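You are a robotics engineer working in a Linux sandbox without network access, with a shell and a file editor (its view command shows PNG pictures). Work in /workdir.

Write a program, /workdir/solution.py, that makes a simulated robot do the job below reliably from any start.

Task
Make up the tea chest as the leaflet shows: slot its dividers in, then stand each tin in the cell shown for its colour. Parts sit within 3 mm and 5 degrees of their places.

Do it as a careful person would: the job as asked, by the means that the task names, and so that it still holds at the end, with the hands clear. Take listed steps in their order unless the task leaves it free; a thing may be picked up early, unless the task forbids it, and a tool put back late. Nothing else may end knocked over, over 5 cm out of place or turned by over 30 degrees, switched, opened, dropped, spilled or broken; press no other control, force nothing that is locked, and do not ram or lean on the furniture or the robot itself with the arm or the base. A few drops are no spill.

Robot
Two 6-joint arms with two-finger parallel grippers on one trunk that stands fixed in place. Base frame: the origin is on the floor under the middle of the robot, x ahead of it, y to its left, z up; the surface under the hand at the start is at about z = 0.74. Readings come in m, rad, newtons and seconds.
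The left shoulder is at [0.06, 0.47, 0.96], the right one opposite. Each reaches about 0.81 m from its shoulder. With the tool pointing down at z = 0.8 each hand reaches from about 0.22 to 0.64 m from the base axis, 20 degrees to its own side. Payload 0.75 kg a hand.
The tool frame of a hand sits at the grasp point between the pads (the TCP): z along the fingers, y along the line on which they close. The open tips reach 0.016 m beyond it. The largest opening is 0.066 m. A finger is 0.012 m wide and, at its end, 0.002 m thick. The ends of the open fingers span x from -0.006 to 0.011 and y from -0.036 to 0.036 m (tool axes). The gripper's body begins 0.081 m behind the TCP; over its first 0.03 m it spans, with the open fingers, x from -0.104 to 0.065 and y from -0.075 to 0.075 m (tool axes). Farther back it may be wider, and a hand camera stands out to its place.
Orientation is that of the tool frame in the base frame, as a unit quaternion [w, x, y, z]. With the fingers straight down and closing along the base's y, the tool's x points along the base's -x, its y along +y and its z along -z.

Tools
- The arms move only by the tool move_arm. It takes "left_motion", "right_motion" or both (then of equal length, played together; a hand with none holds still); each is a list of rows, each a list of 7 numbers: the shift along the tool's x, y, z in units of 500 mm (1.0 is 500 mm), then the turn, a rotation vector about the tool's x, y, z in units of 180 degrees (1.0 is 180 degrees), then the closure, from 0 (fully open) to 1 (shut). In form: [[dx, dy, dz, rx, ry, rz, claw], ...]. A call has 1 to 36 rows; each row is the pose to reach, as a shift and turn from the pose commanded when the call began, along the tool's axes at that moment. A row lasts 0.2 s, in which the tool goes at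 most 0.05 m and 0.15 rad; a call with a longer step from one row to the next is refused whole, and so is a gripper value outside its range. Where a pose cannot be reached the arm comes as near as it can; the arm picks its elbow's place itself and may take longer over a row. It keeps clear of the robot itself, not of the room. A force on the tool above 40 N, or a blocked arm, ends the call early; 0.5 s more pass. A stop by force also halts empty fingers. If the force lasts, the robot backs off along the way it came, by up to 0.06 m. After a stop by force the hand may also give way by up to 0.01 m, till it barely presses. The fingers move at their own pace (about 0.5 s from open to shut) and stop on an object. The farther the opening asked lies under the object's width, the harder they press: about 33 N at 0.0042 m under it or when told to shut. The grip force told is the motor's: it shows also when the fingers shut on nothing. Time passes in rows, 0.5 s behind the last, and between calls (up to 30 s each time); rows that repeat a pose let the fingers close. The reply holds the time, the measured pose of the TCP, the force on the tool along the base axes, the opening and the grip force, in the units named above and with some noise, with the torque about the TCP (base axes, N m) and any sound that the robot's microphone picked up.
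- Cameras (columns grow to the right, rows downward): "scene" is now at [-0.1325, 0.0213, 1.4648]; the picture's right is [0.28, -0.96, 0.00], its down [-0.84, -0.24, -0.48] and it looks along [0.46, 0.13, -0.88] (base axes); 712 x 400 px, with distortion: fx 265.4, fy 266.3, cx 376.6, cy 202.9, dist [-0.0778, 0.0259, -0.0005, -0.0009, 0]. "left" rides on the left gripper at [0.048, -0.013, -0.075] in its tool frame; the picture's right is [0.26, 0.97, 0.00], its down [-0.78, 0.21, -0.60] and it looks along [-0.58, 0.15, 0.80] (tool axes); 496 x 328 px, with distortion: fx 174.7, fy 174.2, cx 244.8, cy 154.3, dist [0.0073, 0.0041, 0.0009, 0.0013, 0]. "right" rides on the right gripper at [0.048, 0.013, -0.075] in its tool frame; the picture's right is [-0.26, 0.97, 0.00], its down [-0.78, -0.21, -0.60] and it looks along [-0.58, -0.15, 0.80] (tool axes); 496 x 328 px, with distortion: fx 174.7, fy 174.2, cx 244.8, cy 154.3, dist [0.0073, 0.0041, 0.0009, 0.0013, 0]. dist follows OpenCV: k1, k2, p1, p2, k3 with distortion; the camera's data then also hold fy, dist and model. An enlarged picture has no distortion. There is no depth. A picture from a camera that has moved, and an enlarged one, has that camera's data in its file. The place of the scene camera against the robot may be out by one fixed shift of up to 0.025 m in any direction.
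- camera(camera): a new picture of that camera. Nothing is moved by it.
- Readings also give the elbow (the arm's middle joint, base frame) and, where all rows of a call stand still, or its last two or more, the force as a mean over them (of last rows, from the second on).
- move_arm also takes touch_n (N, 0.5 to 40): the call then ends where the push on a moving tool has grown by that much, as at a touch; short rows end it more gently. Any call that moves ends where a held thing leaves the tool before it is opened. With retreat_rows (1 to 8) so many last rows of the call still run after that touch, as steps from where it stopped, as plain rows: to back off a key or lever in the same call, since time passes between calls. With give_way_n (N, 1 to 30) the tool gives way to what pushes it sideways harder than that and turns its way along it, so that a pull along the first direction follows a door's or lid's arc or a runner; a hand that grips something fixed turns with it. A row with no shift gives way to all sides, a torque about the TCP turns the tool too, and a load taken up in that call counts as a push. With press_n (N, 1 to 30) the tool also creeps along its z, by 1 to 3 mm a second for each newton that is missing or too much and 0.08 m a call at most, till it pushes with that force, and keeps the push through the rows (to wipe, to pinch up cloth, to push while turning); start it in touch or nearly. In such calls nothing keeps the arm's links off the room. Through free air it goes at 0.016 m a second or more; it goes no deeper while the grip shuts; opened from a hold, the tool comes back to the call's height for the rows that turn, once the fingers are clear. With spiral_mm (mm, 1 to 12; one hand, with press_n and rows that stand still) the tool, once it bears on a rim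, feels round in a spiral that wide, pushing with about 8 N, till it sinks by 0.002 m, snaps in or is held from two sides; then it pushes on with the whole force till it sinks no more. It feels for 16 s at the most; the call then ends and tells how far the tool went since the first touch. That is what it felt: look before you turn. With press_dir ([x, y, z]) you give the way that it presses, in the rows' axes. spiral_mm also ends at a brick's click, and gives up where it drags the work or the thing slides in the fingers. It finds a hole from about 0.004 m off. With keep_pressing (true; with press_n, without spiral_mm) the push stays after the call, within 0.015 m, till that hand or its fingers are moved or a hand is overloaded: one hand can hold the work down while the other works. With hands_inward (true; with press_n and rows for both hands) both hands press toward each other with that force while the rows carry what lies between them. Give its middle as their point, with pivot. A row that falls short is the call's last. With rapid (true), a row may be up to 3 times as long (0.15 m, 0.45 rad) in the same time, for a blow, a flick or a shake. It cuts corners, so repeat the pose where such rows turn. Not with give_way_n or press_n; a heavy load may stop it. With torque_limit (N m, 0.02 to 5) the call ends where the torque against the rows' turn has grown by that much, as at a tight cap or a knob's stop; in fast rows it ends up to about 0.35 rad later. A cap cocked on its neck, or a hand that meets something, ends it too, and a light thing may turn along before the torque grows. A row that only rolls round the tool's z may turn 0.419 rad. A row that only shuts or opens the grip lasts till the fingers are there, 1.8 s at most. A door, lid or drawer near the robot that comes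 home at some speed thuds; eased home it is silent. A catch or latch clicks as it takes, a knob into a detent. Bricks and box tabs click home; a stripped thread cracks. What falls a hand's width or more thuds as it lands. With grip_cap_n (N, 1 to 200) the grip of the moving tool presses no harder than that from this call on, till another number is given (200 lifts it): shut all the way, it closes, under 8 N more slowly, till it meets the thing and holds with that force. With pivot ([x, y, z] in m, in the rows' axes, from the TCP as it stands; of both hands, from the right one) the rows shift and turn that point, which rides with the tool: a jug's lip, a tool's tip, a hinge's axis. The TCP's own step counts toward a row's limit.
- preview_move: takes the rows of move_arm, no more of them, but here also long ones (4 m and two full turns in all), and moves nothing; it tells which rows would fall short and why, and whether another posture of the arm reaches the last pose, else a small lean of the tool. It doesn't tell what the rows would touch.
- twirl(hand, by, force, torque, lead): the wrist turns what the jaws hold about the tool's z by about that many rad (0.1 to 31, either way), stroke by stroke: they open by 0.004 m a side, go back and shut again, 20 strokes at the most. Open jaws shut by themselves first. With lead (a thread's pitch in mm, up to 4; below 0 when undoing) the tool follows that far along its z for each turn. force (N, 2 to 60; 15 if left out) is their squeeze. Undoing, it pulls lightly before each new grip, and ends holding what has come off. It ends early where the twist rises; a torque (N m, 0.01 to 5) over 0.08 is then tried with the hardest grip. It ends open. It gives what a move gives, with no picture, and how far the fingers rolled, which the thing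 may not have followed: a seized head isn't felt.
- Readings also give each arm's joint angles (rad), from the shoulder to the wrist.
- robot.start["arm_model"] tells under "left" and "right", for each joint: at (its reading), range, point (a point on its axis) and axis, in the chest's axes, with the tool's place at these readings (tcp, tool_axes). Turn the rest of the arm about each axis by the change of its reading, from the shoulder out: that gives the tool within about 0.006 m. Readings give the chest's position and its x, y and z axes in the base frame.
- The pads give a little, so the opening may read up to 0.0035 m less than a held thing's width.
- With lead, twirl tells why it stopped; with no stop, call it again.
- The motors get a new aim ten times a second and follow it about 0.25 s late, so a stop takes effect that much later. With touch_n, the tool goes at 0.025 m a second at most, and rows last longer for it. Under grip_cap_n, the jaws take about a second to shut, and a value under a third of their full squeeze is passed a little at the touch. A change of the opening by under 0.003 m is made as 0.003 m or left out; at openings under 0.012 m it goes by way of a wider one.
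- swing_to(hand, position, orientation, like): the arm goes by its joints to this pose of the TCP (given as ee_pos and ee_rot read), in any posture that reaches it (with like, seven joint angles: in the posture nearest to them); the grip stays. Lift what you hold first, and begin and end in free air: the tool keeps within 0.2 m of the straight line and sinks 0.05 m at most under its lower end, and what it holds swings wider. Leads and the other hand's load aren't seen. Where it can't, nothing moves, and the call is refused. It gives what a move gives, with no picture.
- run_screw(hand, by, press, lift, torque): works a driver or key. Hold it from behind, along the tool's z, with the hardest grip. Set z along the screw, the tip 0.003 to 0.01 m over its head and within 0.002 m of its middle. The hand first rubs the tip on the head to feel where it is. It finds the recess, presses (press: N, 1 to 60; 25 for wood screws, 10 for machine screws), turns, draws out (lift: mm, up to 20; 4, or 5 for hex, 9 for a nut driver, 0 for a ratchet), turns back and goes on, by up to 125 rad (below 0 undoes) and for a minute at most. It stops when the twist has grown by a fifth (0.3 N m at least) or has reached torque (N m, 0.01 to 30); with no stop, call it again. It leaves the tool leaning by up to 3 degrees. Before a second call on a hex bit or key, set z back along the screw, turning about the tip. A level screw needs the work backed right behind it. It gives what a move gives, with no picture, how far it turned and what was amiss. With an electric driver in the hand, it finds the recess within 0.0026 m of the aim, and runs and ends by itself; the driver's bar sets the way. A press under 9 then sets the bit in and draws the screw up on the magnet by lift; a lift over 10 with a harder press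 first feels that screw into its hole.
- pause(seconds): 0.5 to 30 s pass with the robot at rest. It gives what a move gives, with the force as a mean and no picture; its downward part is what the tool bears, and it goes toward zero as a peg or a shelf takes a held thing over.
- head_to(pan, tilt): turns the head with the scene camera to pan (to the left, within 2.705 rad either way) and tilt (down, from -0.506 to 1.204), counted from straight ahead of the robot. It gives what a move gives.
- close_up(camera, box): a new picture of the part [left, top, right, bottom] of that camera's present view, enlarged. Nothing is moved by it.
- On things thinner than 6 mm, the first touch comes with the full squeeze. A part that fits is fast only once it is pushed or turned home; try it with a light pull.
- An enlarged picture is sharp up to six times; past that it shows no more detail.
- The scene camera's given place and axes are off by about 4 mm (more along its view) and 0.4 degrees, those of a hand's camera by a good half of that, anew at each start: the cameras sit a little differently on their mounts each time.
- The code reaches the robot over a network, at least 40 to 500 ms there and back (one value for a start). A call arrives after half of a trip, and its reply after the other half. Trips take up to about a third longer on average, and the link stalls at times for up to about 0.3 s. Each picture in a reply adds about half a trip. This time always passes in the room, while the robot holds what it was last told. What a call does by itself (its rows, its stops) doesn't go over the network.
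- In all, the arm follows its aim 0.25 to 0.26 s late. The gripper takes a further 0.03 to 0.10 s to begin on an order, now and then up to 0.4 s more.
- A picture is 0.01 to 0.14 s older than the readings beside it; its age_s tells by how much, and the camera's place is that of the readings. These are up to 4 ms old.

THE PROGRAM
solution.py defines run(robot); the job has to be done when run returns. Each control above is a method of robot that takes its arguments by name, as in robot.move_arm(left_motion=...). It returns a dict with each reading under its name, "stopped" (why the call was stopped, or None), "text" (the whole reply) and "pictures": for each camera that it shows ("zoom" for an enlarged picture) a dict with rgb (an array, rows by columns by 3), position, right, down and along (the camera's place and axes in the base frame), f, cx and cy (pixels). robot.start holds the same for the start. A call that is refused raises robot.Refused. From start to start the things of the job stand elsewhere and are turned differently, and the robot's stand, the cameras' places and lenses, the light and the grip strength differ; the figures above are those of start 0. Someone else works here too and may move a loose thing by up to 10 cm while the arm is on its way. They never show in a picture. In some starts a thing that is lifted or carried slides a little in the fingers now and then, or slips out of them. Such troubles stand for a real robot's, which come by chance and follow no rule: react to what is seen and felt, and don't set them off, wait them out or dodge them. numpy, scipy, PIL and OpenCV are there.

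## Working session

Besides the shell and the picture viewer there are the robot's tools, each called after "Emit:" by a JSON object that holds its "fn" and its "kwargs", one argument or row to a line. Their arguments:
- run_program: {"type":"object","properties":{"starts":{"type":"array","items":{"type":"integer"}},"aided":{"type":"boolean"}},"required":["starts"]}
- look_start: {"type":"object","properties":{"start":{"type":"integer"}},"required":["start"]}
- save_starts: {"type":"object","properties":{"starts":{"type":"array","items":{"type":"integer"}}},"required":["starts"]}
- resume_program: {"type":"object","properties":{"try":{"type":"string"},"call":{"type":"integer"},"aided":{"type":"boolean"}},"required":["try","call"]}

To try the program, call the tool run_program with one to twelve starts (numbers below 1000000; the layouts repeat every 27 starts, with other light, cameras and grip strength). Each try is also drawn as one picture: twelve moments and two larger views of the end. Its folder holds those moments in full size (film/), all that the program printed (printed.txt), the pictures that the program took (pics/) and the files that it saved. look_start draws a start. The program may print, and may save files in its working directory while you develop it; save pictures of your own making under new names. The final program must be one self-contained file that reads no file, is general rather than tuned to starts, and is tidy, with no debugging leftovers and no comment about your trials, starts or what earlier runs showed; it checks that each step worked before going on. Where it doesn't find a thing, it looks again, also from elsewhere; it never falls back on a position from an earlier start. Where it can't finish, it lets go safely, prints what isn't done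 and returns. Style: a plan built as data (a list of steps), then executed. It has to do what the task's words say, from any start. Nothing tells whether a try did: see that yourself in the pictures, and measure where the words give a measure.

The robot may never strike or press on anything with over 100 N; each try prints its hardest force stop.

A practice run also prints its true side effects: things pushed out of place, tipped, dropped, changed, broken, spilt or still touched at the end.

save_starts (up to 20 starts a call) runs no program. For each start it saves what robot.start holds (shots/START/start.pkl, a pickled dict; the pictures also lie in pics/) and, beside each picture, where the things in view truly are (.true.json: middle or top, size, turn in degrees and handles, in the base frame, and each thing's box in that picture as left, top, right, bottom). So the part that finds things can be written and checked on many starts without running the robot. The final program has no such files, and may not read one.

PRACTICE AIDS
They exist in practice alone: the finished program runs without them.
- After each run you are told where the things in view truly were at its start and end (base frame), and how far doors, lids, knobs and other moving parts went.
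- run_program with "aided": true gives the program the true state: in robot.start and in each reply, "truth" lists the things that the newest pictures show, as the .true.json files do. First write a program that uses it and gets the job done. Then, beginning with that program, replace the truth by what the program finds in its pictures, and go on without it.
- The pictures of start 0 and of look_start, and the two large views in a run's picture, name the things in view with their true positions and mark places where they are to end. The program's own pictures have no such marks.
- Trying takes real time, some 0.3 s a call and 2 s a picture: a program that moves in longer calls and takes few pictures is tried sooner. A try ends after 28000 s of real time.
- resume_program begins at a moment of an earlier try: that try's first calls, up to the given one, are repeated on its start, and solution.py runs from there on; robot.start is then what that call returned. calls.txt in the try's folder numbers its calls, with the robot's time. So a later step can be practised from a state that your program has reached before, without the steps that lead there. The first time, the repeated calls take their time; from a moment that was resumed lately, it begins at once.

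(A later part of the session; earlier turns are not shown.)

```bash
cd /workdir && cat dev/trace.py dev/drops.py dev/mkdrop.sh dev/sum.sh dev/ctx.sh build.sh; dev/sum.sh 028 | head -80
```

```text
import pickle as _pk, traceback as _tb, os as _os, time as _time
np.set_printoptions(precision=2, suppress=True, linewidth=200)
_LOG = []; _F = None; _N = [0]; _T = [0, 0]; _MOVES = []; _TR = [[]]
def _say(*a):
    print(f'[{_N[0]} {_T[0]:.0f}s]', *a, file=_F, flush=True)
class _Proxy:
    def __init__(s, r): s.r = r; s.start = r.start; s.Refused = r.Refused
    def __getattr__(s, n):
        def f(**k):
            _N[0] += 1
            r = getattr(s.r, n)(**k); _T[0] = r.get('time_s', _T[0])
            _LOG.append((n, k, {a: b for a, b in r.items() if a != 'pictures'}))
            if r.get('truth'): _TR[0] = r['truth']
            if r.get('stopped'): _say('STOPPED', n, r['stopped'])
            if 'sound' in r.get('text', '').lower() or 'heard' in r.get('text', '').lower(): _say('SOUND', [l for l in r['text'].split('\n') if 'sound' in l.lower() or 'heard' in l.lower()])
            return r
        return f
def _overlay(v, movers, others):
    sc = 2
    im = (255 * (cv2.resize(v.rgb, None, fx=sc, fy=sc, interpolation=cv2.INTER_CUBIC) / 255) ** .8).astype(np.uint8)
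    cs, _ = cv2.findContours(cv2.resize(v.clear, None, fx=sc, fy=sc, interpolation=cv2.INTER_NEAREST), cv2.RETR_LIST, cv2.CHAIN_APPROX_NONE)
    cv2.drawContours(im, cs, -1, (255, 0, 255), 1)
    for u in visible_edges(v, movers, others, 3.0)[1]:
        cv2.circle(im, (int(((u[0] + .5) * sc - .5) * 8), int(((u[1] + .5) * sc - .5) * 8)), 6, (0, 255, 0), -1, cv2.LINE_AA, 3)
    return im
_NAMES = {id(v): k for k, v in dict(TINS, chest=CHEST, stand=STAND, long=LONG, short=SHORT, plate=PLATE.shape, leaflet=LEAFLET).items()}
_run0 = Fitter.run
def _frun(s, *a, **k):
    f = _run0(s, *a, **k); p = s.movers[0].pose; sh = s.movers[0].shape
    nm = _NAMES[id(sh)]
    _T[1] += 1
    for i, (v, fr) in enumerate(s.views):
        m = s.move(f.amounts @ fr); cv2.imwrite(f'fit_{_T[1]:03d}_{i}.jpg', _overlay(v, moved(s.movers, m), s.others + moved(s.riders, m))[..., ::-1], [1, 85])
    _nm = lambda bs: [(_NAMES[id(b.shape)], b.pose.p, b.pose.R) for b in bs]
    _pk.dump(dict(views=[dict(png=cv2.imencode('.png', v.rgb)[1], clear=cv2.imencode('.png', v.clear)[1], p=v.pose.p, R=v.pose.R, f=v.f, c=v.c, dist=v.dist, fr=fr) for v, fr in s.views],
                  movers=_nm(s.movers), others=_nm(s.others), riders=_nm(s.riders), freedoms=s.freedoms, k=k), open(f'fit_{_T[1]:03d}.pkl', 'wb'))
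    _say(f'  fit{_T[1]} {nm} v{len(s.views)} sc {f.score:.2f} n {f.count} d', (f.move(p.p) - p.p) @ p.R * 1e3, turn_vector(f.move.R) @ p.R / DEG)
    return f
Fitter.run = _frun
_play0 = Arm.play
def _play(s, path, free=True):
    q0, l0 = s.q.copy(), (s.sag.copy(), s.friction.copy())
    _play0(s, path, free)
    _MOVES.append((s.side, q0, np.array(path), s.aim.copy(), s.q.copy(), free, s.held, l0))
    g = s.chain.forward(path[-1] + s.offsets)[0]; t = s.tool
    _say(f'    {s.side[0]} n{len(path)} {"free" if free else "cont"} err', (t.p - g.p) * 1e3, turn_vector(t.R @ g.R.T) / DEG, 'dq', np.round((s.q - path[-1]) * 1e3, 1), 'z %.1f op %.1f' % ((t.p[2] - TABLE) * 1e3, s.opening * 1e3))
Arm.play = _play
def _wrap(cls, n):
    f0 = getattr(cls, n)
    def f(s, *a, **k):
        _say(n.upper(), *[x if isinstance(x, str) else getattr(x, 'side', '') if not isinstance(x, Leg) else f'{x.arm.side} cost {x.cost:.1f} lean {np.degrees(np.arccos(min(1,-x.hold.R[2,2]))):.0f} grip {x.hold.inv()(PAD)*1e3} back {x.back}' for x in a])
        try: r = f0(s, *a, **k)
        except Trouble as e:
            if not hasattr(e, 'said'): _say('TROUBLE', e); e.said = 1
            raise
        if n == 'take_bearings': _say('offsets', [a.offsets * 1e3 for a in s.arms], 'mounts', [(a.mount.p - MOUNTS[a.side].p) * 1e3 for a in s.arms], 'chest', s.chest.p * 1e3, s.chest.yaw / DEG, 'mend', (s.mend(s.chest.p) - s.chest.p) * 1e3, turn_vector(s.mend.R) / DEG)
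        if n in ('observe', 'check_hold'):
            h = a[0].hold; _say('hold: pad in part', h.inv()(PAD) * 1e3, 'lat', round(h(h.inv()(PAD) * [1, 0, 1])[1] * 1e3, 2), 'roll,yaw', h.R[[2, 0], 1] / DEG, 'lean', round(np.arctan2(h.R[0, 2], -h.R[2, 2]) / DEG, 2))
            for t in _TR[0]:
                me = (a[0].tool @ h)(SHAPES[a[0].held].centre)
                if a[0].held.split()[-2] in t['name'] and np.linalg.norm(me - t['centre']) < .025:
                    c = [u for u in _TR[0] if 'chest' in u['name']]
                    rel = ((r @ a[1].inv()).inv()(me) - on_table(*c[0]['centre'][:2], c[0]['yaw'] * DEG).inv()(t['centre'])) * 1e3 if c and n == 'observe' else None
                    _say('   TRUE', t['centre'], t['yaw'], t['tilt'], 'mine', me * 1e3, 'rel', rel)
        if n == 'survey':
            tr = {t['name'].replace(' tea', ''): t for t in _TR[0]}; tr.update({w: t for t in _TR[0] for w in ('stand', 'chest', 'leaflet') if w in t['name']})
            _say('   errs', {k.split()[0]: (int(round(1e3 * np.hypot(*(p.p[:2] - tr[k]['centre'][:2])))), *([int(tr[k]['tilt'])] if tr[k]['tilt'] > 4 and k != 'leaflet' else [])) for k, p in [('chest', s.chest)] + [(k, b.pose) for k, b in s.loose.items()] if k in tr})
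            _say('   mine chest', s.chest.p * 1e3, round(s.chest.yaw / DEG, 1), {k: (b.pose.p * 1e3).round().astype(int).tolist() for k, b in s.loose.items()})
        if n == 'centre': _say('centred', (a[1].inv()((a[0].tool @ a[0].hold)(Tin.centre)) - Tin.centre) * 1e3)
        if n == 'examine':
            b = s.loose[a[0]]; _say('found', b.pose(b.shape.centre) * 1e3, 'tilt', round(b.pose.tilt / DEG), 'axis', b.pose.R[:, 2], [(t['centre'], t['tilt']) for t in _TR[0] if a[0].split()[-2] in t['name'] and (t['tilt'] > 3 or 'tin' in t['name'])])
        if n == 'inspect': _say('fitted', len(s.fitted))
        if n == 'observe' and a[0].held in DIVIDERS:
            pl = r; P = a[0].tool @ a[0].hold
            if P.R[:, 0] @ pl.R[:, 0] < 0: pl = spun(pl, np.pi)
            c = X * np.sign(a[0].hold.inv()(PAD)[0]) * SHAPES[a[0].held].length / 2; e = (pl.inv() @ P)([c, -c])
            f = lambda v: 'gap %.1f lat %.1f depth %.1f' % ((abs(c[0]) + .0005 - abs(v[0])) * 1e3, v[1] * 1e3, (BOARD_H - v[2]) * 1e3)
            _say('ENDS near', f(e[0]), '| far', f(e[1]))
        if n == 'reconcile': _say('miss', round(r, 2))
        return r
    setattr(cls, n, f)
for _n in 'take_bearings read_leaflet reconcile survey locate search examine review centre lift take hand_over close_on check_hold observe press_home slot lower set_down put_aside release_at confirm let_go recover shift_chest put_in inspect stand_down post_watcher'.split():
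    if hasattr(Job, _n): _wrap(Job, _n)
_re = lambda st: st._replace(action=getattr(Job, st.action.__name__))
PREPARATION = [_re(st) for st in PREPARATION]; STAGES = [(a, _re(b)) for a, b in STAGES]; STAND_DOWN = _re(STAND_DOWN)
_scan0 = Survey.scan
def _scan(s, name, *a, **k):
    f = _scan0(s, name, *a, **k); _say('    scan', name, round(float(f.score), 2), (f.pose.p[:2] * 1e3).round(), round(f.pose.yaw / DEG)); return f
Survey.scan = _scan
_real_run = run
def run(robot):
    global _F
    _F = open('trace.txt', 'w'); t0 = _time.time()
    try: _real_run(_Proxy(robot))
    except Exception:
        _say(_tb.format_exc()); print(_tb.format_exc()[-300:])
    finally:
        _say('END real', round(_time.time() - t0)); _pk.dump((_LOG, _MOVES), open('log2.pkl', 'wb'))
# dev only: lets go of parts during the carry, to exercise the recovery
TRIES, ROUNDS = 4, 1
_DROP = dict(which=__WHICH__, done=set(), rng=None)
_line_up0 = Job.line_up
def _line_up(s, arm, place):
    name = arm.held
    if _DROP['rng'] is None: _DROP['rng'] = np.random.default_rng(int(abs(s.chest.p[0]) * 1e3) // 20 + __SEED__)
    rng = _DROP['rng']
    if name not in _DROP['done'] and any(w in name for w in _DROP['which']):
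        _DROP['done'].add(name)
        tg = stance(arm, SHAPES[name], place, arm.hold, s.everything(), margin=.2)[1]
        if tg:
            way = arm.route(arm.within_reach(carried(SHAPES[name], tg) @ arm.hold.inv()))
            share = rng.random(); pose = way[int(share * len(way))]
            if name not in DIVIDERS: pose = pose.turned(pose.R[:, 1] * rng.uniform(-5, 25) * DEG)
            s.partner(arm).park(); arm.travel(arm.within_reach(pose))
            _say('DROP', name, 'share %.2f' % share, arm.tool.p * 1e3)
            arm.grip(min(arm.width + 0.02, WIDEST)); arm.held = None
            raise Trouble('dropped on purpose')
    return _line_up0(s, arm, place)
Job.line_up = _line_up
if 'tin' not in _DROP['which']: STAGES = STAGES[:1]
_run1 = run
def run(robot):
    _run1(robot); raise SystemExit(1)
#!/bin/sh
# mkdrop.sh "['tin']" SEED
cd /workdir; sed "s/__WHICH__/$1/; s/__SEED__/$2/" dev/drops.py > /tmp/drops.py; ./build.sh dev/trace.py /tmp/drops.py; python -c "import solution"
#!/bin/sh
# dev/sum.sh RUNPREFIX : troubles of each try
for d in /workdir/runs/$1*; do echo "== $(basename $d) $(tail -1 $d/trace.txt)"; grep -E "TROUBLE|STOPPED|SOUND|Error|REFUSED" $d/trace.txt | cut -c1-170; done
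#!/bin/sh
# ctx.sh RUN PATTERN BEFORE AFTER [k-th match]
f=/workdir/runs/$1/trace.txt; n=$(grep -n -E "$2" $f | sed -n "${5:-1}p" | cut -d: -f1); s=$((n-$3)); [ $s -lt 1 ] && s=1
sed -n "$s,$((n+$4))p" $f | grep -v "   truth [a-z]" | sed 's/ sd \[.*//; s/  */ /g' | cut -c1-${W:-170}
#!/bin/sh
# build.sh [extra files]: concatenates src/*.py (and dev overrides) into solution.py
cd /workdir
python - "$@" <<'P'
import glob,sys
parts=[open(f).read().strip('\n') for f in sorted(glob.glob('src/*.py'))+sys.argv[1:]]
open('solution.py','w').write('\n\n\n'.join(parts)+'\n')
P
== 028_start10 [162 296s] END real 234
[51 102s] SOUND ['heard: thud']
[51 102s] TROUBLE dropped on purpose
[56 109s] TROUBLE the long divider is not where it was expected
[129 232s] TROUBLE dropped on purpose
[134 239s] TROUBLE the first short divider is not where it was expected
[144 259s] TROUBLE the first short divider is not where it was expected
[152 274s] TROUBLE the first short divider is not where it was expected
[160 289s] TROUBLE the first short divider is not where it was expected
== 028_start13 [95 188s] END real 137
[52 103s] TROUBLE dropped on purpose
[58 114s] TROUBLE the long divider is not where it was expected
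[74 149s] TROUBLE the long divider is not in the fingers
[81 164s] TROUBLE the long divider is not where it was expected
[89 178s] TROUBLE no arm has a clear way to bring the long divider to its place
[95 188s] TROUBLE no arm has a clear way to bring the long divider to its place
== 028_start14 [121 268s] END real 189
[27 70s] TROUBLE the hands' cameras do not agree on where the chest is
[73 157s] TROUBLE dropped on purpose
[78 165s] TROUBLE the long divider is not where it was expected
[86 178s] TROUBLE the long divider is not there
[93 200s] TROUBLE the long divider is not there
[103 231s] TROUBLE the long divider is not where it was expected
[111 246s] TROUBLE the long divider is not where it was expected
[119 261s] TROUBLE the long divider is not where it was expected
== 028_start5 [84 176s] END real 136
[51 99s] TROUBLE dropped on purpose
[56 105s] TROUBLE the long divider is not where it was expected
[66 135s] TROUBLE the long divider is not where it was expected
[74 152s] TROUBLE the long divider is not where it was expected
[82 170s] TROUBLE the long divider is not where it was expected
```

```bash
cd /workdir && for r in 13 14 10 5; do echo "=== $r"; awk '/DROP/{p=1} p' runs/028_start$r/trace.txt | grep -E "DROP|found|TAKE|TROUBLE|fit[0-9]+ (long|short)|EXAMINE|CLOSE_ON|LIFT|HAND_OVER|hold:" | sed 's/  */ /g' | cut -c1-220 | head -48; done
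```

```text
=== 13
[51 101s] DROP long divider share 0.69 [433.79 45.45 871.61]
[52 103s] TROUBLE dropped on purpose
[58 114s] fit25 long v1 sc 0.13 n 212 d [0.02 0.06 0.18] [-0.01 -0.08 0.03]
[58 114s] TROUBLE the long divider is not where it was expected
[59 114s] fit27 long v1 sc 0.10 n 236 d [1.02 2.21 0.77] [-3.11 0. 0.06]
[60 114s] EXAMINE long divider 
[66 129s] fit28 long v3 sc 0.71 n 386 d [-8.09 -8.09 1.94] [-11.4 -1.57 -0.09]
[66 129s] fit29 long v3 sc 0.54 n 294 d [-9.89 -9.88 3.78] [-3.24 -1.56 0.33]
[66 129s] fit30 long v3 sc 0.62 n 369 d [-11.46 -13.04 4.84] [-8.81 -2.08 -6.87]
[66 129s] fit31 long v3 sc 0.61 n 182 d [ 2.68 -2.64 -4.87] [ 9.68 -1.74 -0.29]
[66 129s] fit32 long v3 sc 0.55 n 412 d [ 7.72 -2.81 -2.95] [ 9.78 -0.42 -3.41]
[66 129s] fit33 long v3 sc 0.71 n 370 d [-8.94 -0.56 -1.08] [-13.13 1.68 0.25]
[66 129s] fit34 long v3 sc 0.68 n 378 d [-11.81 1.73 -2.73] [-12.65 1.56 -0.39]
[66 129s] fit35 long v3 sc 0.69 n 368 d [-11.94 3.65 -4.01] [-12.24 1.98 6.94]
[66 129s] fit36 long v3 sc 0.63 n 155 d [1.08 9.32 5.13] [ 9.96 2.14 -0.1 ]
[66 129s] fit37 long v3 sc 0.44 n 316 d [4.89 8.36 3.55] [2.86 0.15 4.2 ]
[66 129s] found [423.37 106.6 745.09] tilt 101 axis [-0.35 0.92 -0.19] [([0.426, 0.113, 0.742], 90)]
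[66 129s] TAKE long divider left cost 8.7 lean 90 grip [82. -1. 20.] back [-0.08 0.18 0.98]
[68 139s] fit38 long v1 sc 0.63 n 105 d [ 2.53 -0.29 -1.47] [-0.06 0.46 0.42]
[71 144s] fit39 long v1 sc 0.61 n 100 d [1.89 1.77 0.11] [ 0.69 -0.32 1.08]
[71 144s] CLOSE_ON long divider left cost 8.7 lean 90 grip [82. -1. 20.] back [-0.08 0.18 0.98]
[74 149s] TROUBLE the long divider is not in the fingers
[81 164s] fit42 long v1 sc 0.18 n 205 d [-0.08 0.91 -4.05] [ 0.49 -2.74 -0.14]
[81 164s] fit43 long v1 sc 0.13 n 214 d [-0.02 0.05 -0.48] [-0.03 -0.22 0.04]
[81 164s] TROUBLE the long divider is not where it was expected
[82 164s] fit45 long v1 sc 0.10 n 235 d [1.09 2.19 0.75] [-3.15 0.01 0.05]
[83 164s] EXAMINE long divider 
[89 178s] fit46 long v3 sc 0.69 n 402 d [-7.38 -2.76 -0.71] [ 3. 0.52 -3.55]
[89 178s] fit47 long v3 sc 0.64 n 399 d [-9.54 -3.46 0.52] [ 1.4 0.52 -2.65]
[89 178s] fit48 long v3 sc 0.41 n 167 d [-8.15 -1.36 -1.5 ] [ 3.98 0.38 -0.37]
[89 178s] fit49 long v3 sc 0.26 n 174 d [-2.95 -0.83 -0.37] [-2.38 -1.79 2.88]
[89 178s] fit50 long v3 sc 0.49 n 306 d [-2.46 -1.92 -0.34] [ 0.17 0.83 -4.56]
[89 178s] fit51 long v3 sc 0.68 n 376 d [-4.6 1.37 -0.4 ] [ 2.19 -0.6 3.98]
[89 178s] fit52 long v3 sc 0.65 n 366 d [-8.5 3.04 -0.8 ] [ 1.25 -0.51 2.33]
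[89 178s] fit53 long v3 sc 0.40 n 143 d [-4.2 0.46 0.89] [-0.88 -0.4 0.33]
[89 178s] fit54 long v3 sc 0.35 n 151 d [-3.31 0.49 0.68] [-3.3 0.56 -1.05]
[89 178s] fit55 long v3 sc 0.57 n 319 d [-2.98 -0.27 0.66] [ 0.4 -0.67 2.82]
[89 178s] found [431.07 92.15 742. ] tilt 90 axis [-0.27 0.96 -0. ] [([0.432, 0.099, 0.742], 90)]
[89 178s] TROUBLE no arm has a clear way to bring the long divider to its place
[95 188s] fit58 long v1 sc 0.87 n 204 d [-0.17 3.57 -0.54] [0.7 0.03 0.29]
[95 188s] TROUBLE no arm has a clear way to bring the long divider to its place
=== 14
[72 156s] DROP long divider share 0.57 [338.5 52.75 872.11]
[73 157s] TROUBLE dropped on purpose
[78 165s] fit35 long v1 sc 0.14 n 258 d [ 0.07 -0.2 -3.72] [ 0.02 -0.2 0.01]
[78 165s] TROUBLE the long divider is not where it was expected
[79 165s] fit37 long v1 sc 0.18 n 223 d [ 1.51 -0.89 -0.6 ] [ 1.83 -0.03 0.25]
[80 165s] EXAMINE long divider 
[86 178s] fit38 long v3 sc 0.27 n 236 d [-0.03 -1.43 -1.53] [-3.62 6.78 -0.46]
[86 178s] fit39 long v3 sc 0.24 n 211 d [-0.92 0.24 0.01] [-0.23 1.22 4.69]
[86 178s] fit40 long v3 sc 0.24 n 435 d [-0.47 1.43 -1.87] [ 0.56 1.06 -1.9 ]
[86 178s] fit41 long v3 sc 0.26 n 210 d [-0.64 -2.85 3.52] [3.64 7.04 4.23]
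[86 178s] fit42 long v3 sc 0.23 n 391 d [ 4.49 -1.45 -0.59] [-4.96 -3.03 -2.68]
[86 178s] fit43 long v3 sc 0.21 n 195 d [ 2.97 -0.19 1.11] [-0.63 -3.2 -6.92]
[86 178s] fit44 long v3 sc 0.18 n 256 d [ 1.31 -0.49 0.86] [-2.38 -2.17 -1.89]
[86 178s] fit45 long v3 sc 0.25 n 433 d [ 1.44 -1.15 1.24] [0.13 0.38 2.14]
[86 178s] fit46 long v3 sc 0.21 n 214 d [ 6.45 0.94 -2.7 ] [-2.66 -6.71 2.77]
[86 178s] fit47 long v3 sc 0.25 n 407 d [ 1.4 -1.94 0.06] [-4.52 3.22 2.74]
[86 178s] TROUBLE the long divider is not there
[86 178s] EXAMINE long divider 
[93 200s] fit48 long v3 sc 0.22 n 305 d [0.27 4.59 1.31] [9.04 0.01 2.16]
[93 200s] fit49 long v3 sc 0.19 n 279 d [-2.36 -1.05 -2. ] [-7.39 0.72 -1.62]
[93 200s] fit50 long v3 sc 0.26 n 478 d [ 4.69 -4.31 -0.94] [-5.27 -4.71 -0.65]
[93 200s] fit51 long v3 sc 0.21 n 241 d [ 2.8 1.11 -0.49] [ 1.62 -3.66 3.86]
[93 200s] fit52 long v3 sc 0.30 n 496 d [5.36 2.07 3.58] [ 2.3 1.02 -0.63]
[93 200s] fit53 long v3 sc 0.18 n 377 d [ 0.42 -2.5 1.27] [-3.68 -1.48 -0.31]
[93 200s] fit54 long v3 sc 0.24 n 318 d [ 2.5 -7.25 3.98] [-4.59 -0.08 10.23]
[93 200s] fit55 long v3 sc 0.22 n 373 d [4.72 0.73 0.69] [-0.28 -2.88 -2.97]
[93 200s] fit56 long v3 sc 0.21 n 292 d [ 1.2 -6.97 4.83] [-6.73 1.12 8.37]
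[93 200s] fit57 long v3 sc 0.31 n 442 d [-0.02 -3.39 -3.31] [-3.1 -0.86 0.46]
[93 200s] TROUBLE the long divider is not there
[93 200s] EXAMINE long divider 
[101 223s] fit58 long v3 sc 0.78 n 152 d [-2.79 0.78 -2.88] [-9.29 0.1 0.77]
[101 223s] fit59 long v3 sc 0.45 n 410 d [ 3.1 0.39 -0.1 ] [-2.81 -4.8 -1.64]
[101 223s] fit60 long v3 sc 0.56 n 246 d [-3.18 0.92 -1.66] [ 8.49 -1.81 0.14]
[101 223s] fit61 long v3 sc 0.41 n 403 d [ 2.11 -0.62 -3.66] [ 7.65 3.5 -3.12]
[101 223s] fit62 long v3 sc 0.46 n 344 d [ 0.01 -0.73 -1.46] [ 7.96 -1.62 0.7 ]
[101 223s] fit63 long v3 sc 0.51 n 246 d [-5.77 -5.11 0.18] [-8.63 3.92 1.62]
[101 223s] fit64 long v3 sc 0.50 n 243 d [-5.15 -6.97 3.56] [-7.39 4.09 1.44]
[101 223s] fit65 long v3 sc 0.54 n 261 d [-4.45 4.81 1.52] [ 8.56 1.97 -0.14]
[101 223s] fit66 long v3 sc 0.47 n 401 d [1.13 5.4 1.99] [ 8.4 -3.64 3.34]
[101 223s] fit67 long v3 sc 0.47 n 311 d [-1.32 5.46 0.73] [ 7.89 2.88 -1.51]
[101 223s] found [264.77 -63.76 760.86] tilt 9 axis [ 0.16 -0. 0.99] [([0.336, 0.016, 0.802], 20)]
[101 223s] TAKE long divider right cost 1.9 lean 0 grip [15. 0. 26.] back [ 0.16 -0. 0.99]
[103 231s] fit68 long v1 sc 0.00 n 0 d [0. 0. 0.] [0. 0. 0.]
[103 231s] TROUBLE the long divider is not where it was expected
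[109 238s] fit71 long v1 sc 0.81 n 78 d [-1.02 0.39 -0.07] [ 0.09 0.33 -0.27]
[109 238s] TAKE long divider right cost 1.7 lean 0 grip [-15. 0. 26.] back [0.16 0.01 0.99]
[111 246s] fit72 long v1 sc 0.00 n 0 d [0. 0. 0.] [0. 0. 0.]
[111 246s] TROUBLE the long divider is not where it was expected
=== 10
[50 101s] DROP long divider share 0.42 [422.47 246.28 872.53]
[51 102s] TROUBLE dropped on purpose
[56 109s] fit25 long v1 sc 0.07 n 365 d [0.15 0.14 1.89] [-0.02 -0.05 0. ]
[56 109s] TROUBLE the long divider is not where it was expected
[57 109s] fit27 long v1 sc 0.10 n 237 d [0.34 0.5 0.21] [-1.35 0. 0.01]
[58 109s] EXAMINE long divider 
[64 122s] fit28 long v3 sc 0.81 n 334 d [-0.77 0. -0.75] [-0.08 0.09 -2.61]
[64 122s] fit29 long v3 sc 0.69 n 360 d [ 7.56 3.43 -4. ] [-0.03 3.78 1.14]
[64 122s] fit30 long v3 sc 0.82 n 341 d [ 4.4 3. -7.2] [-0.07 0.08 -2.61]
[64 122s] fit31 long v3 sc 0.40 n 319 d [ 5.27 -3.41 -0.96] [-3.81 -0.81 -0.23]
[64 122s] fit32 long v3 sc 0.43 n 351 d [-5.1 -1.88 -3.74] [-1.99 -4.28 -0.85]
[64 122s] fit33 long v3 sc 0.78 n 328 d [-0.79 -0.07 0.69] [-0.06 -0.09 2.6 ]
[64 122s] fit34 long v3 sc 0.69 n 349 d [10.53 -3.49 4.11] [-0.04 -3.75 -1.13]
[64 122s] fit35 long v3 sc 0.78 n 341 d [ 4.45 -3.07 7.11] [-0.08 -0.09 2.61]
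[64 122s] fit36 long v3 sc 0.42 n 302 d [ 7.63 -1.52 -1.95] [-3.8 0.35 0.39]
[64 122s] fit37 long v3 sc 0.45 n 332 d [-6.55 1.63 2.71] [-1.97 4.32 0.95]
[64 122s] found [438.08 244.74 760. ] tilt 0 axis [0. 0. 1.] []
[64 122s] TAKE long divider left cost 0.7 lean 0 grip [-15. 0. 26.] back [0. 0. 1.]
[66 129s] fit38 long v1 sc 0.51 n 67 d [-0.81 -0.31 -0.39] [ 0.39 0.04 -0.03]
[69 133s] fit39 long v1 sc 0.61 n 157 d [ 0.14 -0.4 -0.24] [-0.31 -0. -0.02]
[69 133s] CLOSE_ON long divider left cost 0.7 lean 0 grip [-15. 0. 26.] back [0. 0. 1.]
[72 137s] LIFT left
[75 139s] fit40 long v2 sc 0.81 n 207 d [0.7 0.01 0.62] [ 0.06 -0.3 -0.09]
[75 139s] hold: pad in part [-14.97 -0.01 25.74] lat 0.01 roll,yaw [-0.06 -0.09] lean 0.13
[82 158s] fit44 long v3 sc 0.76 n 351 d [-0.03 0.04 -0.79] [-0.1 0.22 -0.03]
[82 158s] hold: pad in part [-15.04 -0.1 26.47] lat 0.1 roll,yaw [ 0.1 -0.03] lean -0.09
[86 161s] fit48 long v3 sc 0.74 n 385 d [ 0.05 0.07 -0.09] [-0.11 -0.01 -0. ]
[86 161s] hold: pad in part [-15.09 -0.13 26.56] lat 0.13 roll,yaw [ 0.11 -0. ] lean -0.09
[91 165s] fit52 long v3 sc 0.72 n 495 d [0.01 0.07 0.04] [-0.09 0.04 -0.03]
[91 165s] hold: pad in part [-15.12 -0.12 26.51] lat 0.12 roll,yaw [ 0.09 -0.03] lean -0.13
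[95 171s] fit56 long v3 sc 0.75 n 502 d [0.05 0.06 0.18] [-0.14 -0.05 0.24]
[95 171s] hold: pad in part [-15.15 -0.06 26.35] lat 0.06 roll,yaw [0.14 0.24] lean -0.08
[103 180s] fit60 long v3 sc 0.72 n 470 d [-0.01 -0.01 0.38] [-0.07 -0.06 0.14]
[103 180s] hold: pad in part [-15.11 0.01 25.98] lat -0.01 roll,yaw [0.07 0.14] lean -0.02
[108 187s] fit62 long v1 sc 0.67 n 108 d [-0.03 -0.33 -0.47] [ 0.05 -0.39 -0.01]
[115 205s] fit66 short v1 sc 0.93 n 105 d [0.01 0.42 0.13] [-0.05 -0.02 -0.02]
[115 205s] TAKE first short divider left cost 1.2 lean 0 grip [24. 0. 26.] back [0. 0. 1.]
[117 214s] fit68 short v1 sc 0.89 n 55 d [-0.38 0.11 0.06] [ 0.01 0.01 -0.02]
[120 218s] fit69 short v1 sc 0.83 n 76 d [ 0.09 -0.07 0.04] [ 0.04 0. -0.07]
[120 218s] CLOSE_ON first short divider left cost 1.2 lean 0 grip [24. 0. 26.] back [0. 0. 1.]
[123 222s] LIFT left
[126 224s] fit70 short v2 sc 0.85 n 162 d [ 0.43 -0.06 0.18] [-0.08 -0.17 -0.01]
[126 224s] hold: pad in part [24.76 0.02 24.94] lat -0.02 roll,yaw [ 0.08 -0.01] lean -0.08
[128 230s] DROP first short divider share 0.93 [423.18 165.69 873.04]
[129 232s] TROUBLE dropped on purpose
[134 239s] fit73 short v1 sc 0.09 n 105 d [-0.02 -0.1 -1.44] [ 0.01 -0.34 0.02]
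[134 239s] TROUBLE the first short divider is not where it was expected
[135 239s] fit75 short v1 sc 0.07 n 106 d [-0.95 -0.01 0.13] [ 0.12 -0. -0.08]
=== 5
[50 98s] DROP long divider share 0.28 [364.43 258.47 871.92]
[51 99s] TROUBLE dropped on purpose
[56 105s] fit25 long v1 sc 0.17 n 136 d [-0. -0.16 0.01] [ 0.02 -0.01 -0.1 ]
[56 105s] TROUBLE the long divider is not where it was expected
[57 105s] fit27 long v1 sc 0.12 n 222 d [3.17 0.44 0.01] [-1.05 -0.01 0.18]
[58 105s] EXAMINE long divider 
[64 119s] fit28 long v3 sc 0.38 n 161 d [2.06 2.19 0.63] [ 6.61 -4.37 -2.41]
[64 119s] fit29 long v3 sc 0.31 n 271 d [-1.17 0.84 0.61] [ 0.25 1.23 -1.1 ]
[64 119s] fit30 long v3 sc 0.32 n 237 d [ 3.68 -0.88 1.93] [-2.3 -0.83 -1.17]
[64 119s] fit31 long v3 sc 0.40 n 286 d [-0.43 -0.78 2.12] [-1.66 -1.98 1.95]
[64 119s] fit32 long v3 sc 0.46 n 205 d [-0.54 -2.3 0.06] [-3.47 -2.71 -1.44]
[64 119s] fit33 long v3 sc 0.40 n 183 d [-4.35 -0.78 -1.15] [-4.55 -2.2 0.87]
[64 119s] fit34 long v3 sc 0.39 n 231 d [-1.37 2.78 0.27] [ 4.43 1.43 -0.12]
[64 119s] fit35 long v3 sc 0.34 n 238 d [-0.78 -3.39 0.27] [-5.58 -0.35 -0.14]
[64 119s] fit36 long v3 sc 0.41 n 267 d [-1.54 -0.45 -1.24] [-1.38 0.35 -1.78]
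[64 119s] fit37 long v3 sc 0.43 n 195 d [-2.67 -0.25 -0.44] [-4.22 3.6 1.4 ]
[64 119s] found [337.15 264.64 796.68] tilt 135 axis [ 0.7 -0.03 -0.71] [([0.385, 0.277, 0.756], 104)]
[64 119s] TAKE long divider left cost 7.2 lean 90 grip [22. 4. 20.] back [0.69 0.28 0.67]
[66 135s] fit38 long v1 sc 0.13 n 142 d [-5.63 0.38 1.72] [-0.04 -2.76 0.66]
[66 135s] TROUBLE the long divider is not where it was expected
[72 141s] fit41 long v1 sc 0.62 n 199 d [ 0.6 -0.6 -0.2] [-0.22 -1.09 -0.01]
[72 141s] TAKE long divider left cost 7.3 lean 90 grip [-22. 4. 20.] back [0.69 0.28 0.67]
[74 152s] fit42 long v1 sc 0.20 n 175 d [-1.63 -0.07 1.45] [ 0.03 -2.86 0.02]
[74 152s] TROUBLE the long divider is not where it was expected
[80 158s] fit45 long v1 sc 0.61 n 196 d [ 0.33 0.01 -0.1 ] [ 0.02 -0.6 0.03]
[80 158s] TAKE long divider left cost 7.3 lean 90 grip [-22. 4. 20.] back [0.69 0.28 0.67]
[82 170s] fit46 long v1 sc 0.20 n 162 d [0.46 0.25 1.63] [ 0.12 -2.23 0.3 ]
[82 170s] TROUBLE the long divider is not where it was expected
```

```bash
cd /workdir && cat dev/dbg.py dev/mont.py && python dev/mont.py 3 0.55 runs/028_start13/fit_028_{0,1,2}.jpg runs/028_start13/fit_038_0.jpg runs/028_start13/fit_039_0.jpg runs/028_start13/fit_046_{0,1,2}.jpg
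```

```text
import sys,glob,pickle,json,os
import numpy as np, cv2
sys.path.insert(0,'/workdir/dev')
from mont import mont
np.set_printoptions(precision=2,suppress=True,linewidth=200)
_src=''.join(open(f).read() for f in sorted(glob.glob('/workdir/src/*.py')))
open('/tmp/_sol.py','w').write(_src)
exec(compile(_src,'/tmp/_sol.py','exec'))
def qpose(r,h):
    q=r[h+'_ee_rot']; return Pose(r[h+'_ee_pos'],Rotation.from_quat([q[1],q[2],q[3],q[0]]).as_matrix())
def overlay(v,movers,others=(),sc=2,im=None,col=(0,255,0),gamma=1):
    if im is None:
        im=(255*(cv2.resize(v.rgb,None,fx=sc,fy=sc,interpolation=cv2.INTER_CUBIC)/255)**gamma).astype(np.uint8)
        cs,_=cv2.findContours(cv2.resize(v.clear,None,fx=sc,fy=sc,interpolation=cv2.INTER_NEAREST),cv2.RETR_LIST,cv2.CHAIN_APPROX_NONE)
        cv2.drawContours(im,cs,-1,(255,0,255),1)
    if len(movers):
        for u in visible_edges(v,movers,others,3.0)[1]:
            cv2.circle(im,(int(((u[0]+.5)*sc-.5)*8),int(((u[1]+.5)*sc-.5)*8)),6,col,-1,cv2.LINE_AA,3)
    return im

def truth_bodies(truth):
    out={}
    k=0
    for t in truth:
        n=t['name'];c=t['centre'];y=t['yaw']*DEG
        if 'chest' in n: out['chest']=Body(CHEST,on_table(*c[:2],y))
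        elif 'stand' in n: out['stand']=Body(STAND,on_table(*c[:2],y))
        elif 'long' in n: out['long']=Body(LONG,on_table(*c[:2],y,c[2]-.76))
        elif 'short' in n: out[f'short{k}']=Body(SHORT,on_table(*c[:2],y,c[2]-.76));k+=1
        elif 'tin' in n and n.split()[0] in TINS: out[n.split()[0]]=Body(TINS[n.split()[0]],on_table(*c[:2]))
    return out

BYNAME=dict(TINS, chest=CHEST, stand=STAND, long=LONG, short=SHORT, plate=PLATE.shape, leaflet=LEAFLET)
def load_fit(run,k):
    d=pickle.load(open(f'/workdir/runs/{run}/fit_{k:03d}.pkl','rb')); vs=[]
    for v in d['views']:
        w=View(dict(rgb=cv2.imdecode(v['png'],-1),position=v['p'],right=v['R'][:,0],down=v['R'][:,1],along=v['R'][:,2],f=v['f'][0],fy=v['f'][1],cx=v['c'][0],cy=v['c'][1],dist=v['dist'])); w.clear=cv2.imdecode(v['clear'],-1); vs.append(w)
    B=lambda L:[Body(BYNAME[n],Pose(p,R)) for n,p,R in L]
    f=Fitter(vs,B(d['movers']),d['freedoms'],B(d['others']),B(d['riders'])); f.freedoms=d['freedoms']; f.views=[(w,v.get('fr',d['freedoms'])) for w,v in zip(vs,d['views'])]; f.k=d['k']; return f
def load_pic(p):
    j=json.load(open(p+'.json')); j['rgb']=cv2.imread(p+'.png')[...,::-1].copy(); return View(j)
import sys
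from PIL import Image
def mont(files,out,cols=2,scale=1):
    ims=[Image.open(f).convert('RGB') if isinstance(f,str) else Image.fromarray(f) for f in files]
    if scale!=1: ims=[i.resize((int(i.width*scale),int(i.height*scale)),Image.LANCZOS) for i in ims]
    w=max(i.width for i in ims);h=max(i.height for i in ims)
    rows=(len(ims)+cols-1)//cols
    M=Image.new('RGB',(w*cols,h*rows))
    for k,i in enumerate(ims): M.paste(i,((k%cols)*w,(k//cols)*h))
    M.save(out)
if __name__=='__main__':
    mont(sys.argv[3:],'/tmp/m.png',int(sys.argv[1]),float(sys.argv[2]))
```

View /tmp/m.png

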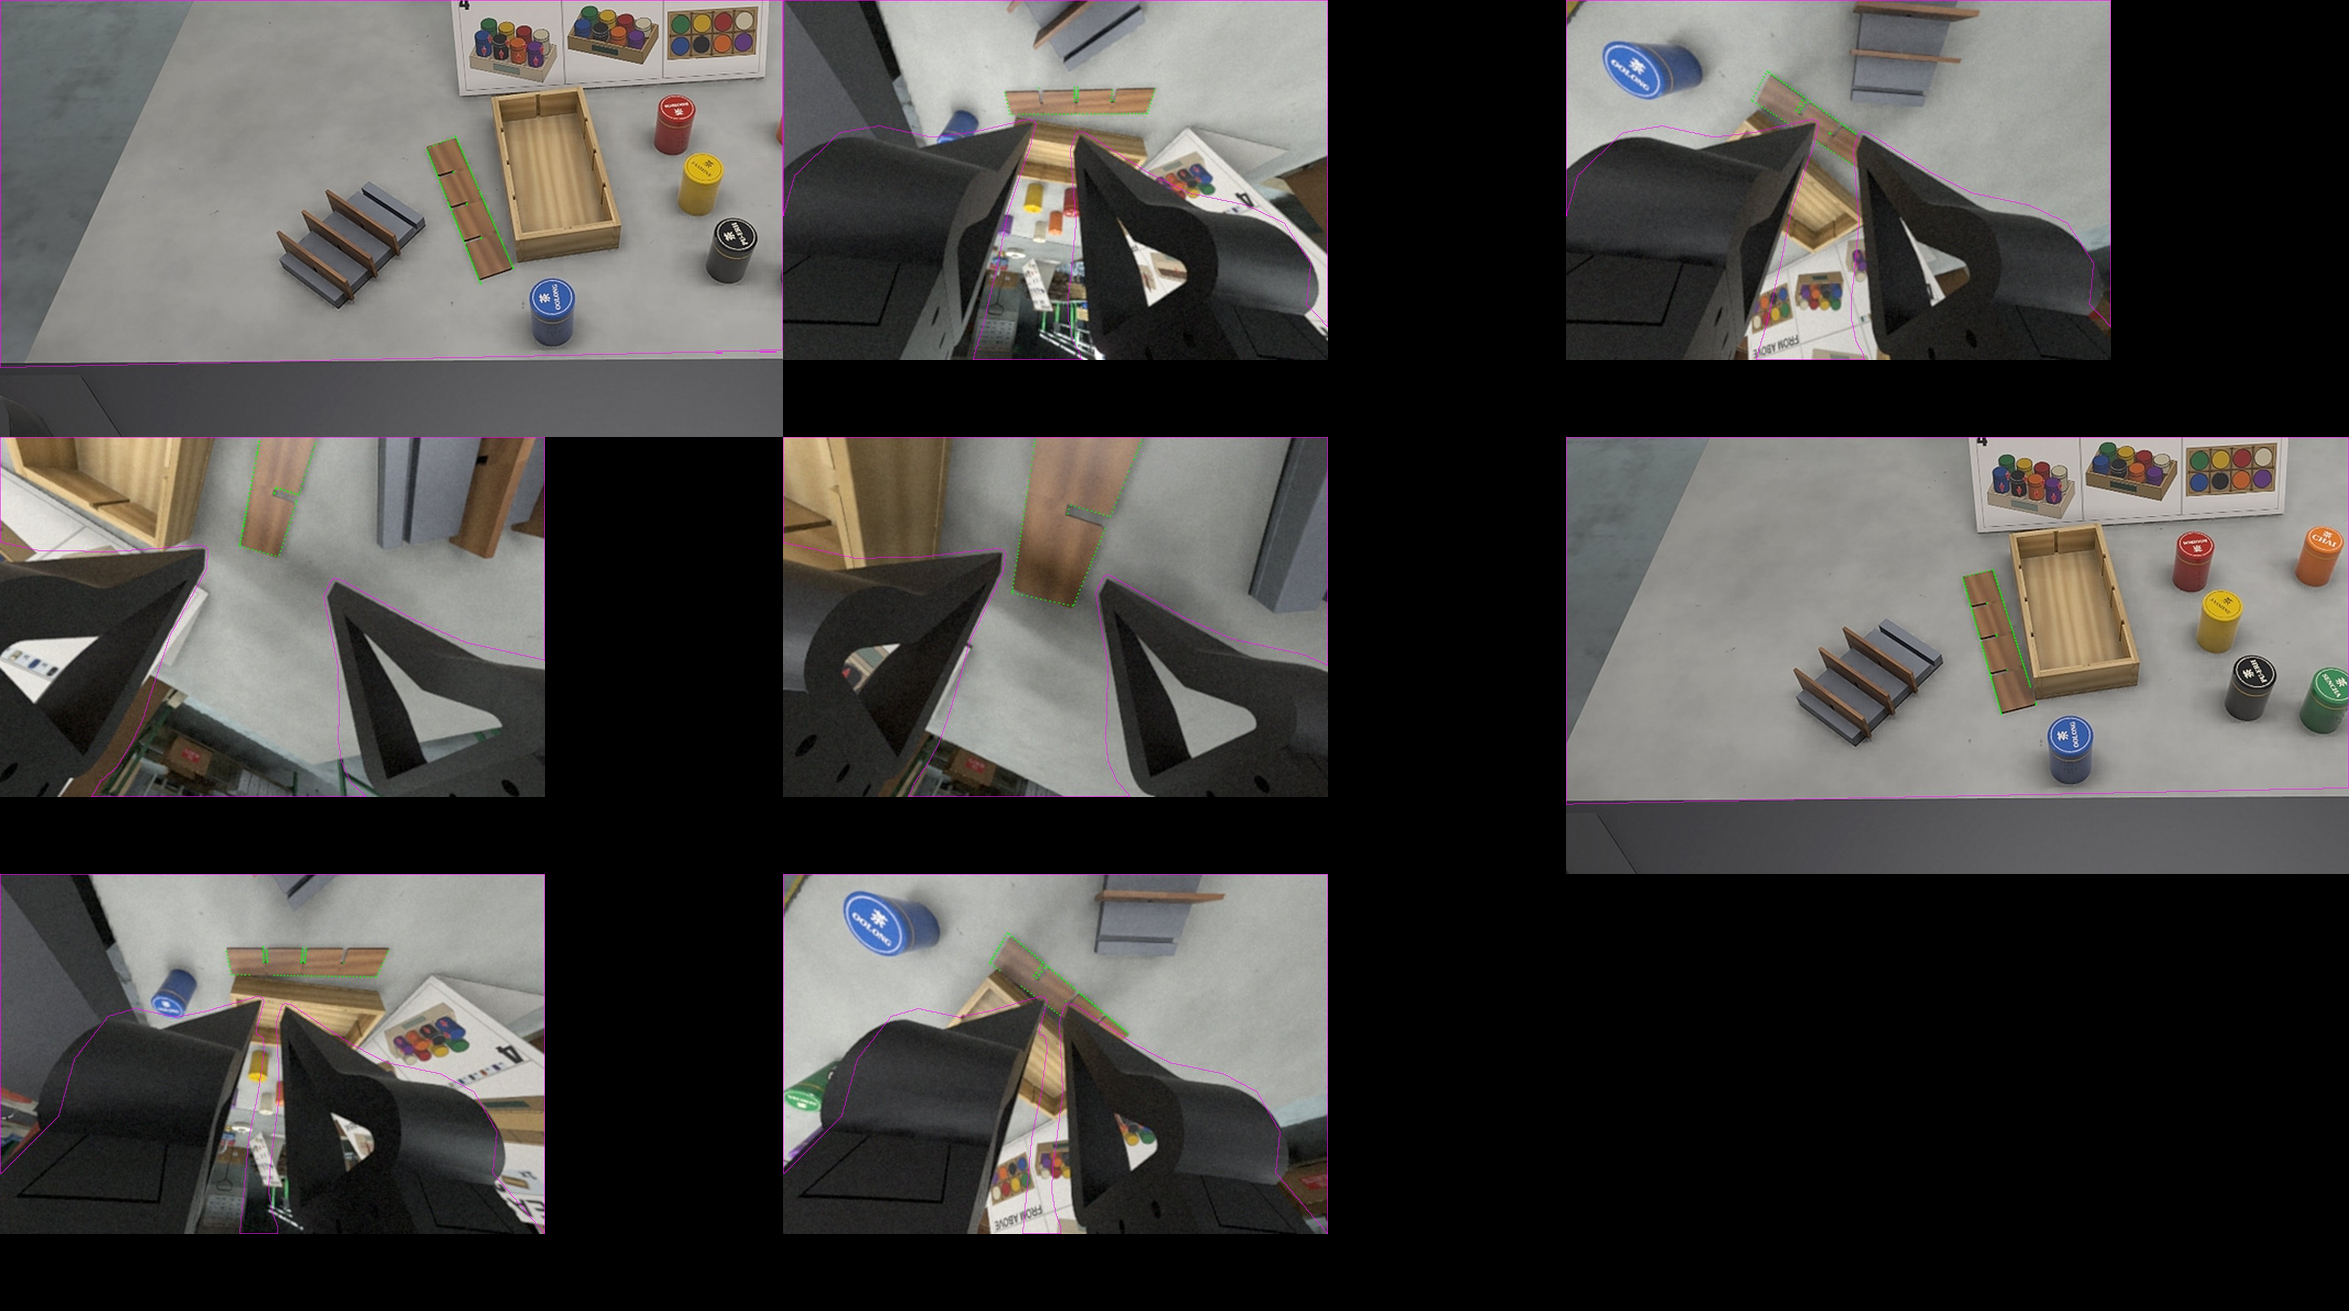

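```bash
cd /workdir && grep -n "found" runs/028_start10/trace.txt | cut -c1-200; awk '/DROP first/{p=1} p' runs/028_start10/trace.txt | grep -E "TAKE|TROUBLE|fit[0-9]+ (long|short)" | sed 's/  */ /g' | cut -c1-120 | head -30; python dev/mont.py 3 0.45 runs/028_start14/fit_038_{0,1,2}.jpg runs/028_start14/fit_058_{0,1,2}.jpg runs/028_start5/fit_032_{0,1,2}.jpg
```

```text
146:[64 122s] found [438.08 244.74 760.  ] tilt 0 axis [0. 0. 1.] []
303:[142 251s] found [371.85 383.75 785.5 ] tilt 37 axis [-0.24 -0.56  0.79] []
[129 232s] TROUBLE dropped on purpose
[134 239s] fit73 short v1 sc 0.09 n 105 d [-0.02 -0.1 -1.44] [ 0.01 -0.34 0.02]
[134 239s] TROUBLE the first short divider is not where it was expected
[135 239s] fit75 short v1 sc 0.07 n 106 d [-0.95 -0.01 0.13] [ 0.12 -0. -0.08]
[142 251s] fit76 short v3 sc 0.39 n 149 d [-2.43 2.13 1.4 ] [1.61 1.14 1.95]
[142 251s] fit77 short v3 sc 0.50 n 195 d [-2.64 3.56 2.01] [7.43 2.64 0.96]
[142 251s] fit78 short v3 sc 0.40 n 136 d [-2.03 2.42 -2.56] [-0.55 6.74 -0.56]
[142 251s] fit79 short v3 sc 0.30 n 123 d [ 2.27 -2.59 3.32] [-8. -4.7 1.21]
[142 251s] fit80 short v3 sc 0.35 n 161 d [-0.92 3.25 -2.02] [ 0.91 3.76 -0.67]
[142 251s] fit81 short v3 sc 0.50 n 142 d [ 0.56 -3.15 1.75] [ 2.65 -3.87 1.15]
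[142 251s] fit82 short v3 sc 0.56 n 181 d [-1.43 1.65 -2.98] [ 7.42 2.91 -2.22]
[142 251s] fit83 short v3 sc 0.42 n 150 d [ 1.29 -2.98 2.62] [ 0.85 -3.52 0.77]
[142 251s] fit84 short v3 sc 0.26 n 121 d [-1.6 -1.35 -2.45] [-6.27 3.29 0.33]
[142 251s] fit85 short v3 sc 0.37 n 177 d [ 1.75 -2.49 1.93] [ 1.3 -3.83 0.8 ]
[142 251s] TAKE first short divider left cost 0.9 lean 0 grip [-22. 0. 26.] back [-0.24 -0.56 0.79]
[144 259s] fit86 short v1 sc 0.24 n 31 d [ 0.07 -1.17 -0.14] [ 0.28 -0.07 1.54]
[144 259s] TROUBLE the first short divider is not where it was expected
[150 266s] fit89 short v1 sc 0.73 n 102 d [0.15 0.64 0.24] [-0.27 0.07 0.26]
[150 266s] TAKE first short divider left cost 0.9 lean 0 grip [-22. 0. 26.] back [-0.23 -0.56 0.79]
[152 274s] fit90 short v1 sc 0.25 n 29 d [ 0.09 -1.44 -0.13] [ 0.34 -0.08 1.37]
[152 274s] TROUBLE the first short divider is not where it was expected
[158 281s] fit93 short v1 sc 0.70 n 106 d [ 0.08 0.03 -0.06] [0.02 0.03 0. ]
[158 281s] TAKE first short divider left cost 0.9 lean 0 grip [-22. 0. 26.] back [-0.23 -0.56 0.79]
[160 289s] fit94 short v1 sc 0.23 n 26 d [ 0.07 -1.61 -0.16] [ 0.39 -0.08 1.51]
[160 289s] TROUBLE the first short divider is not where it was expected
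```

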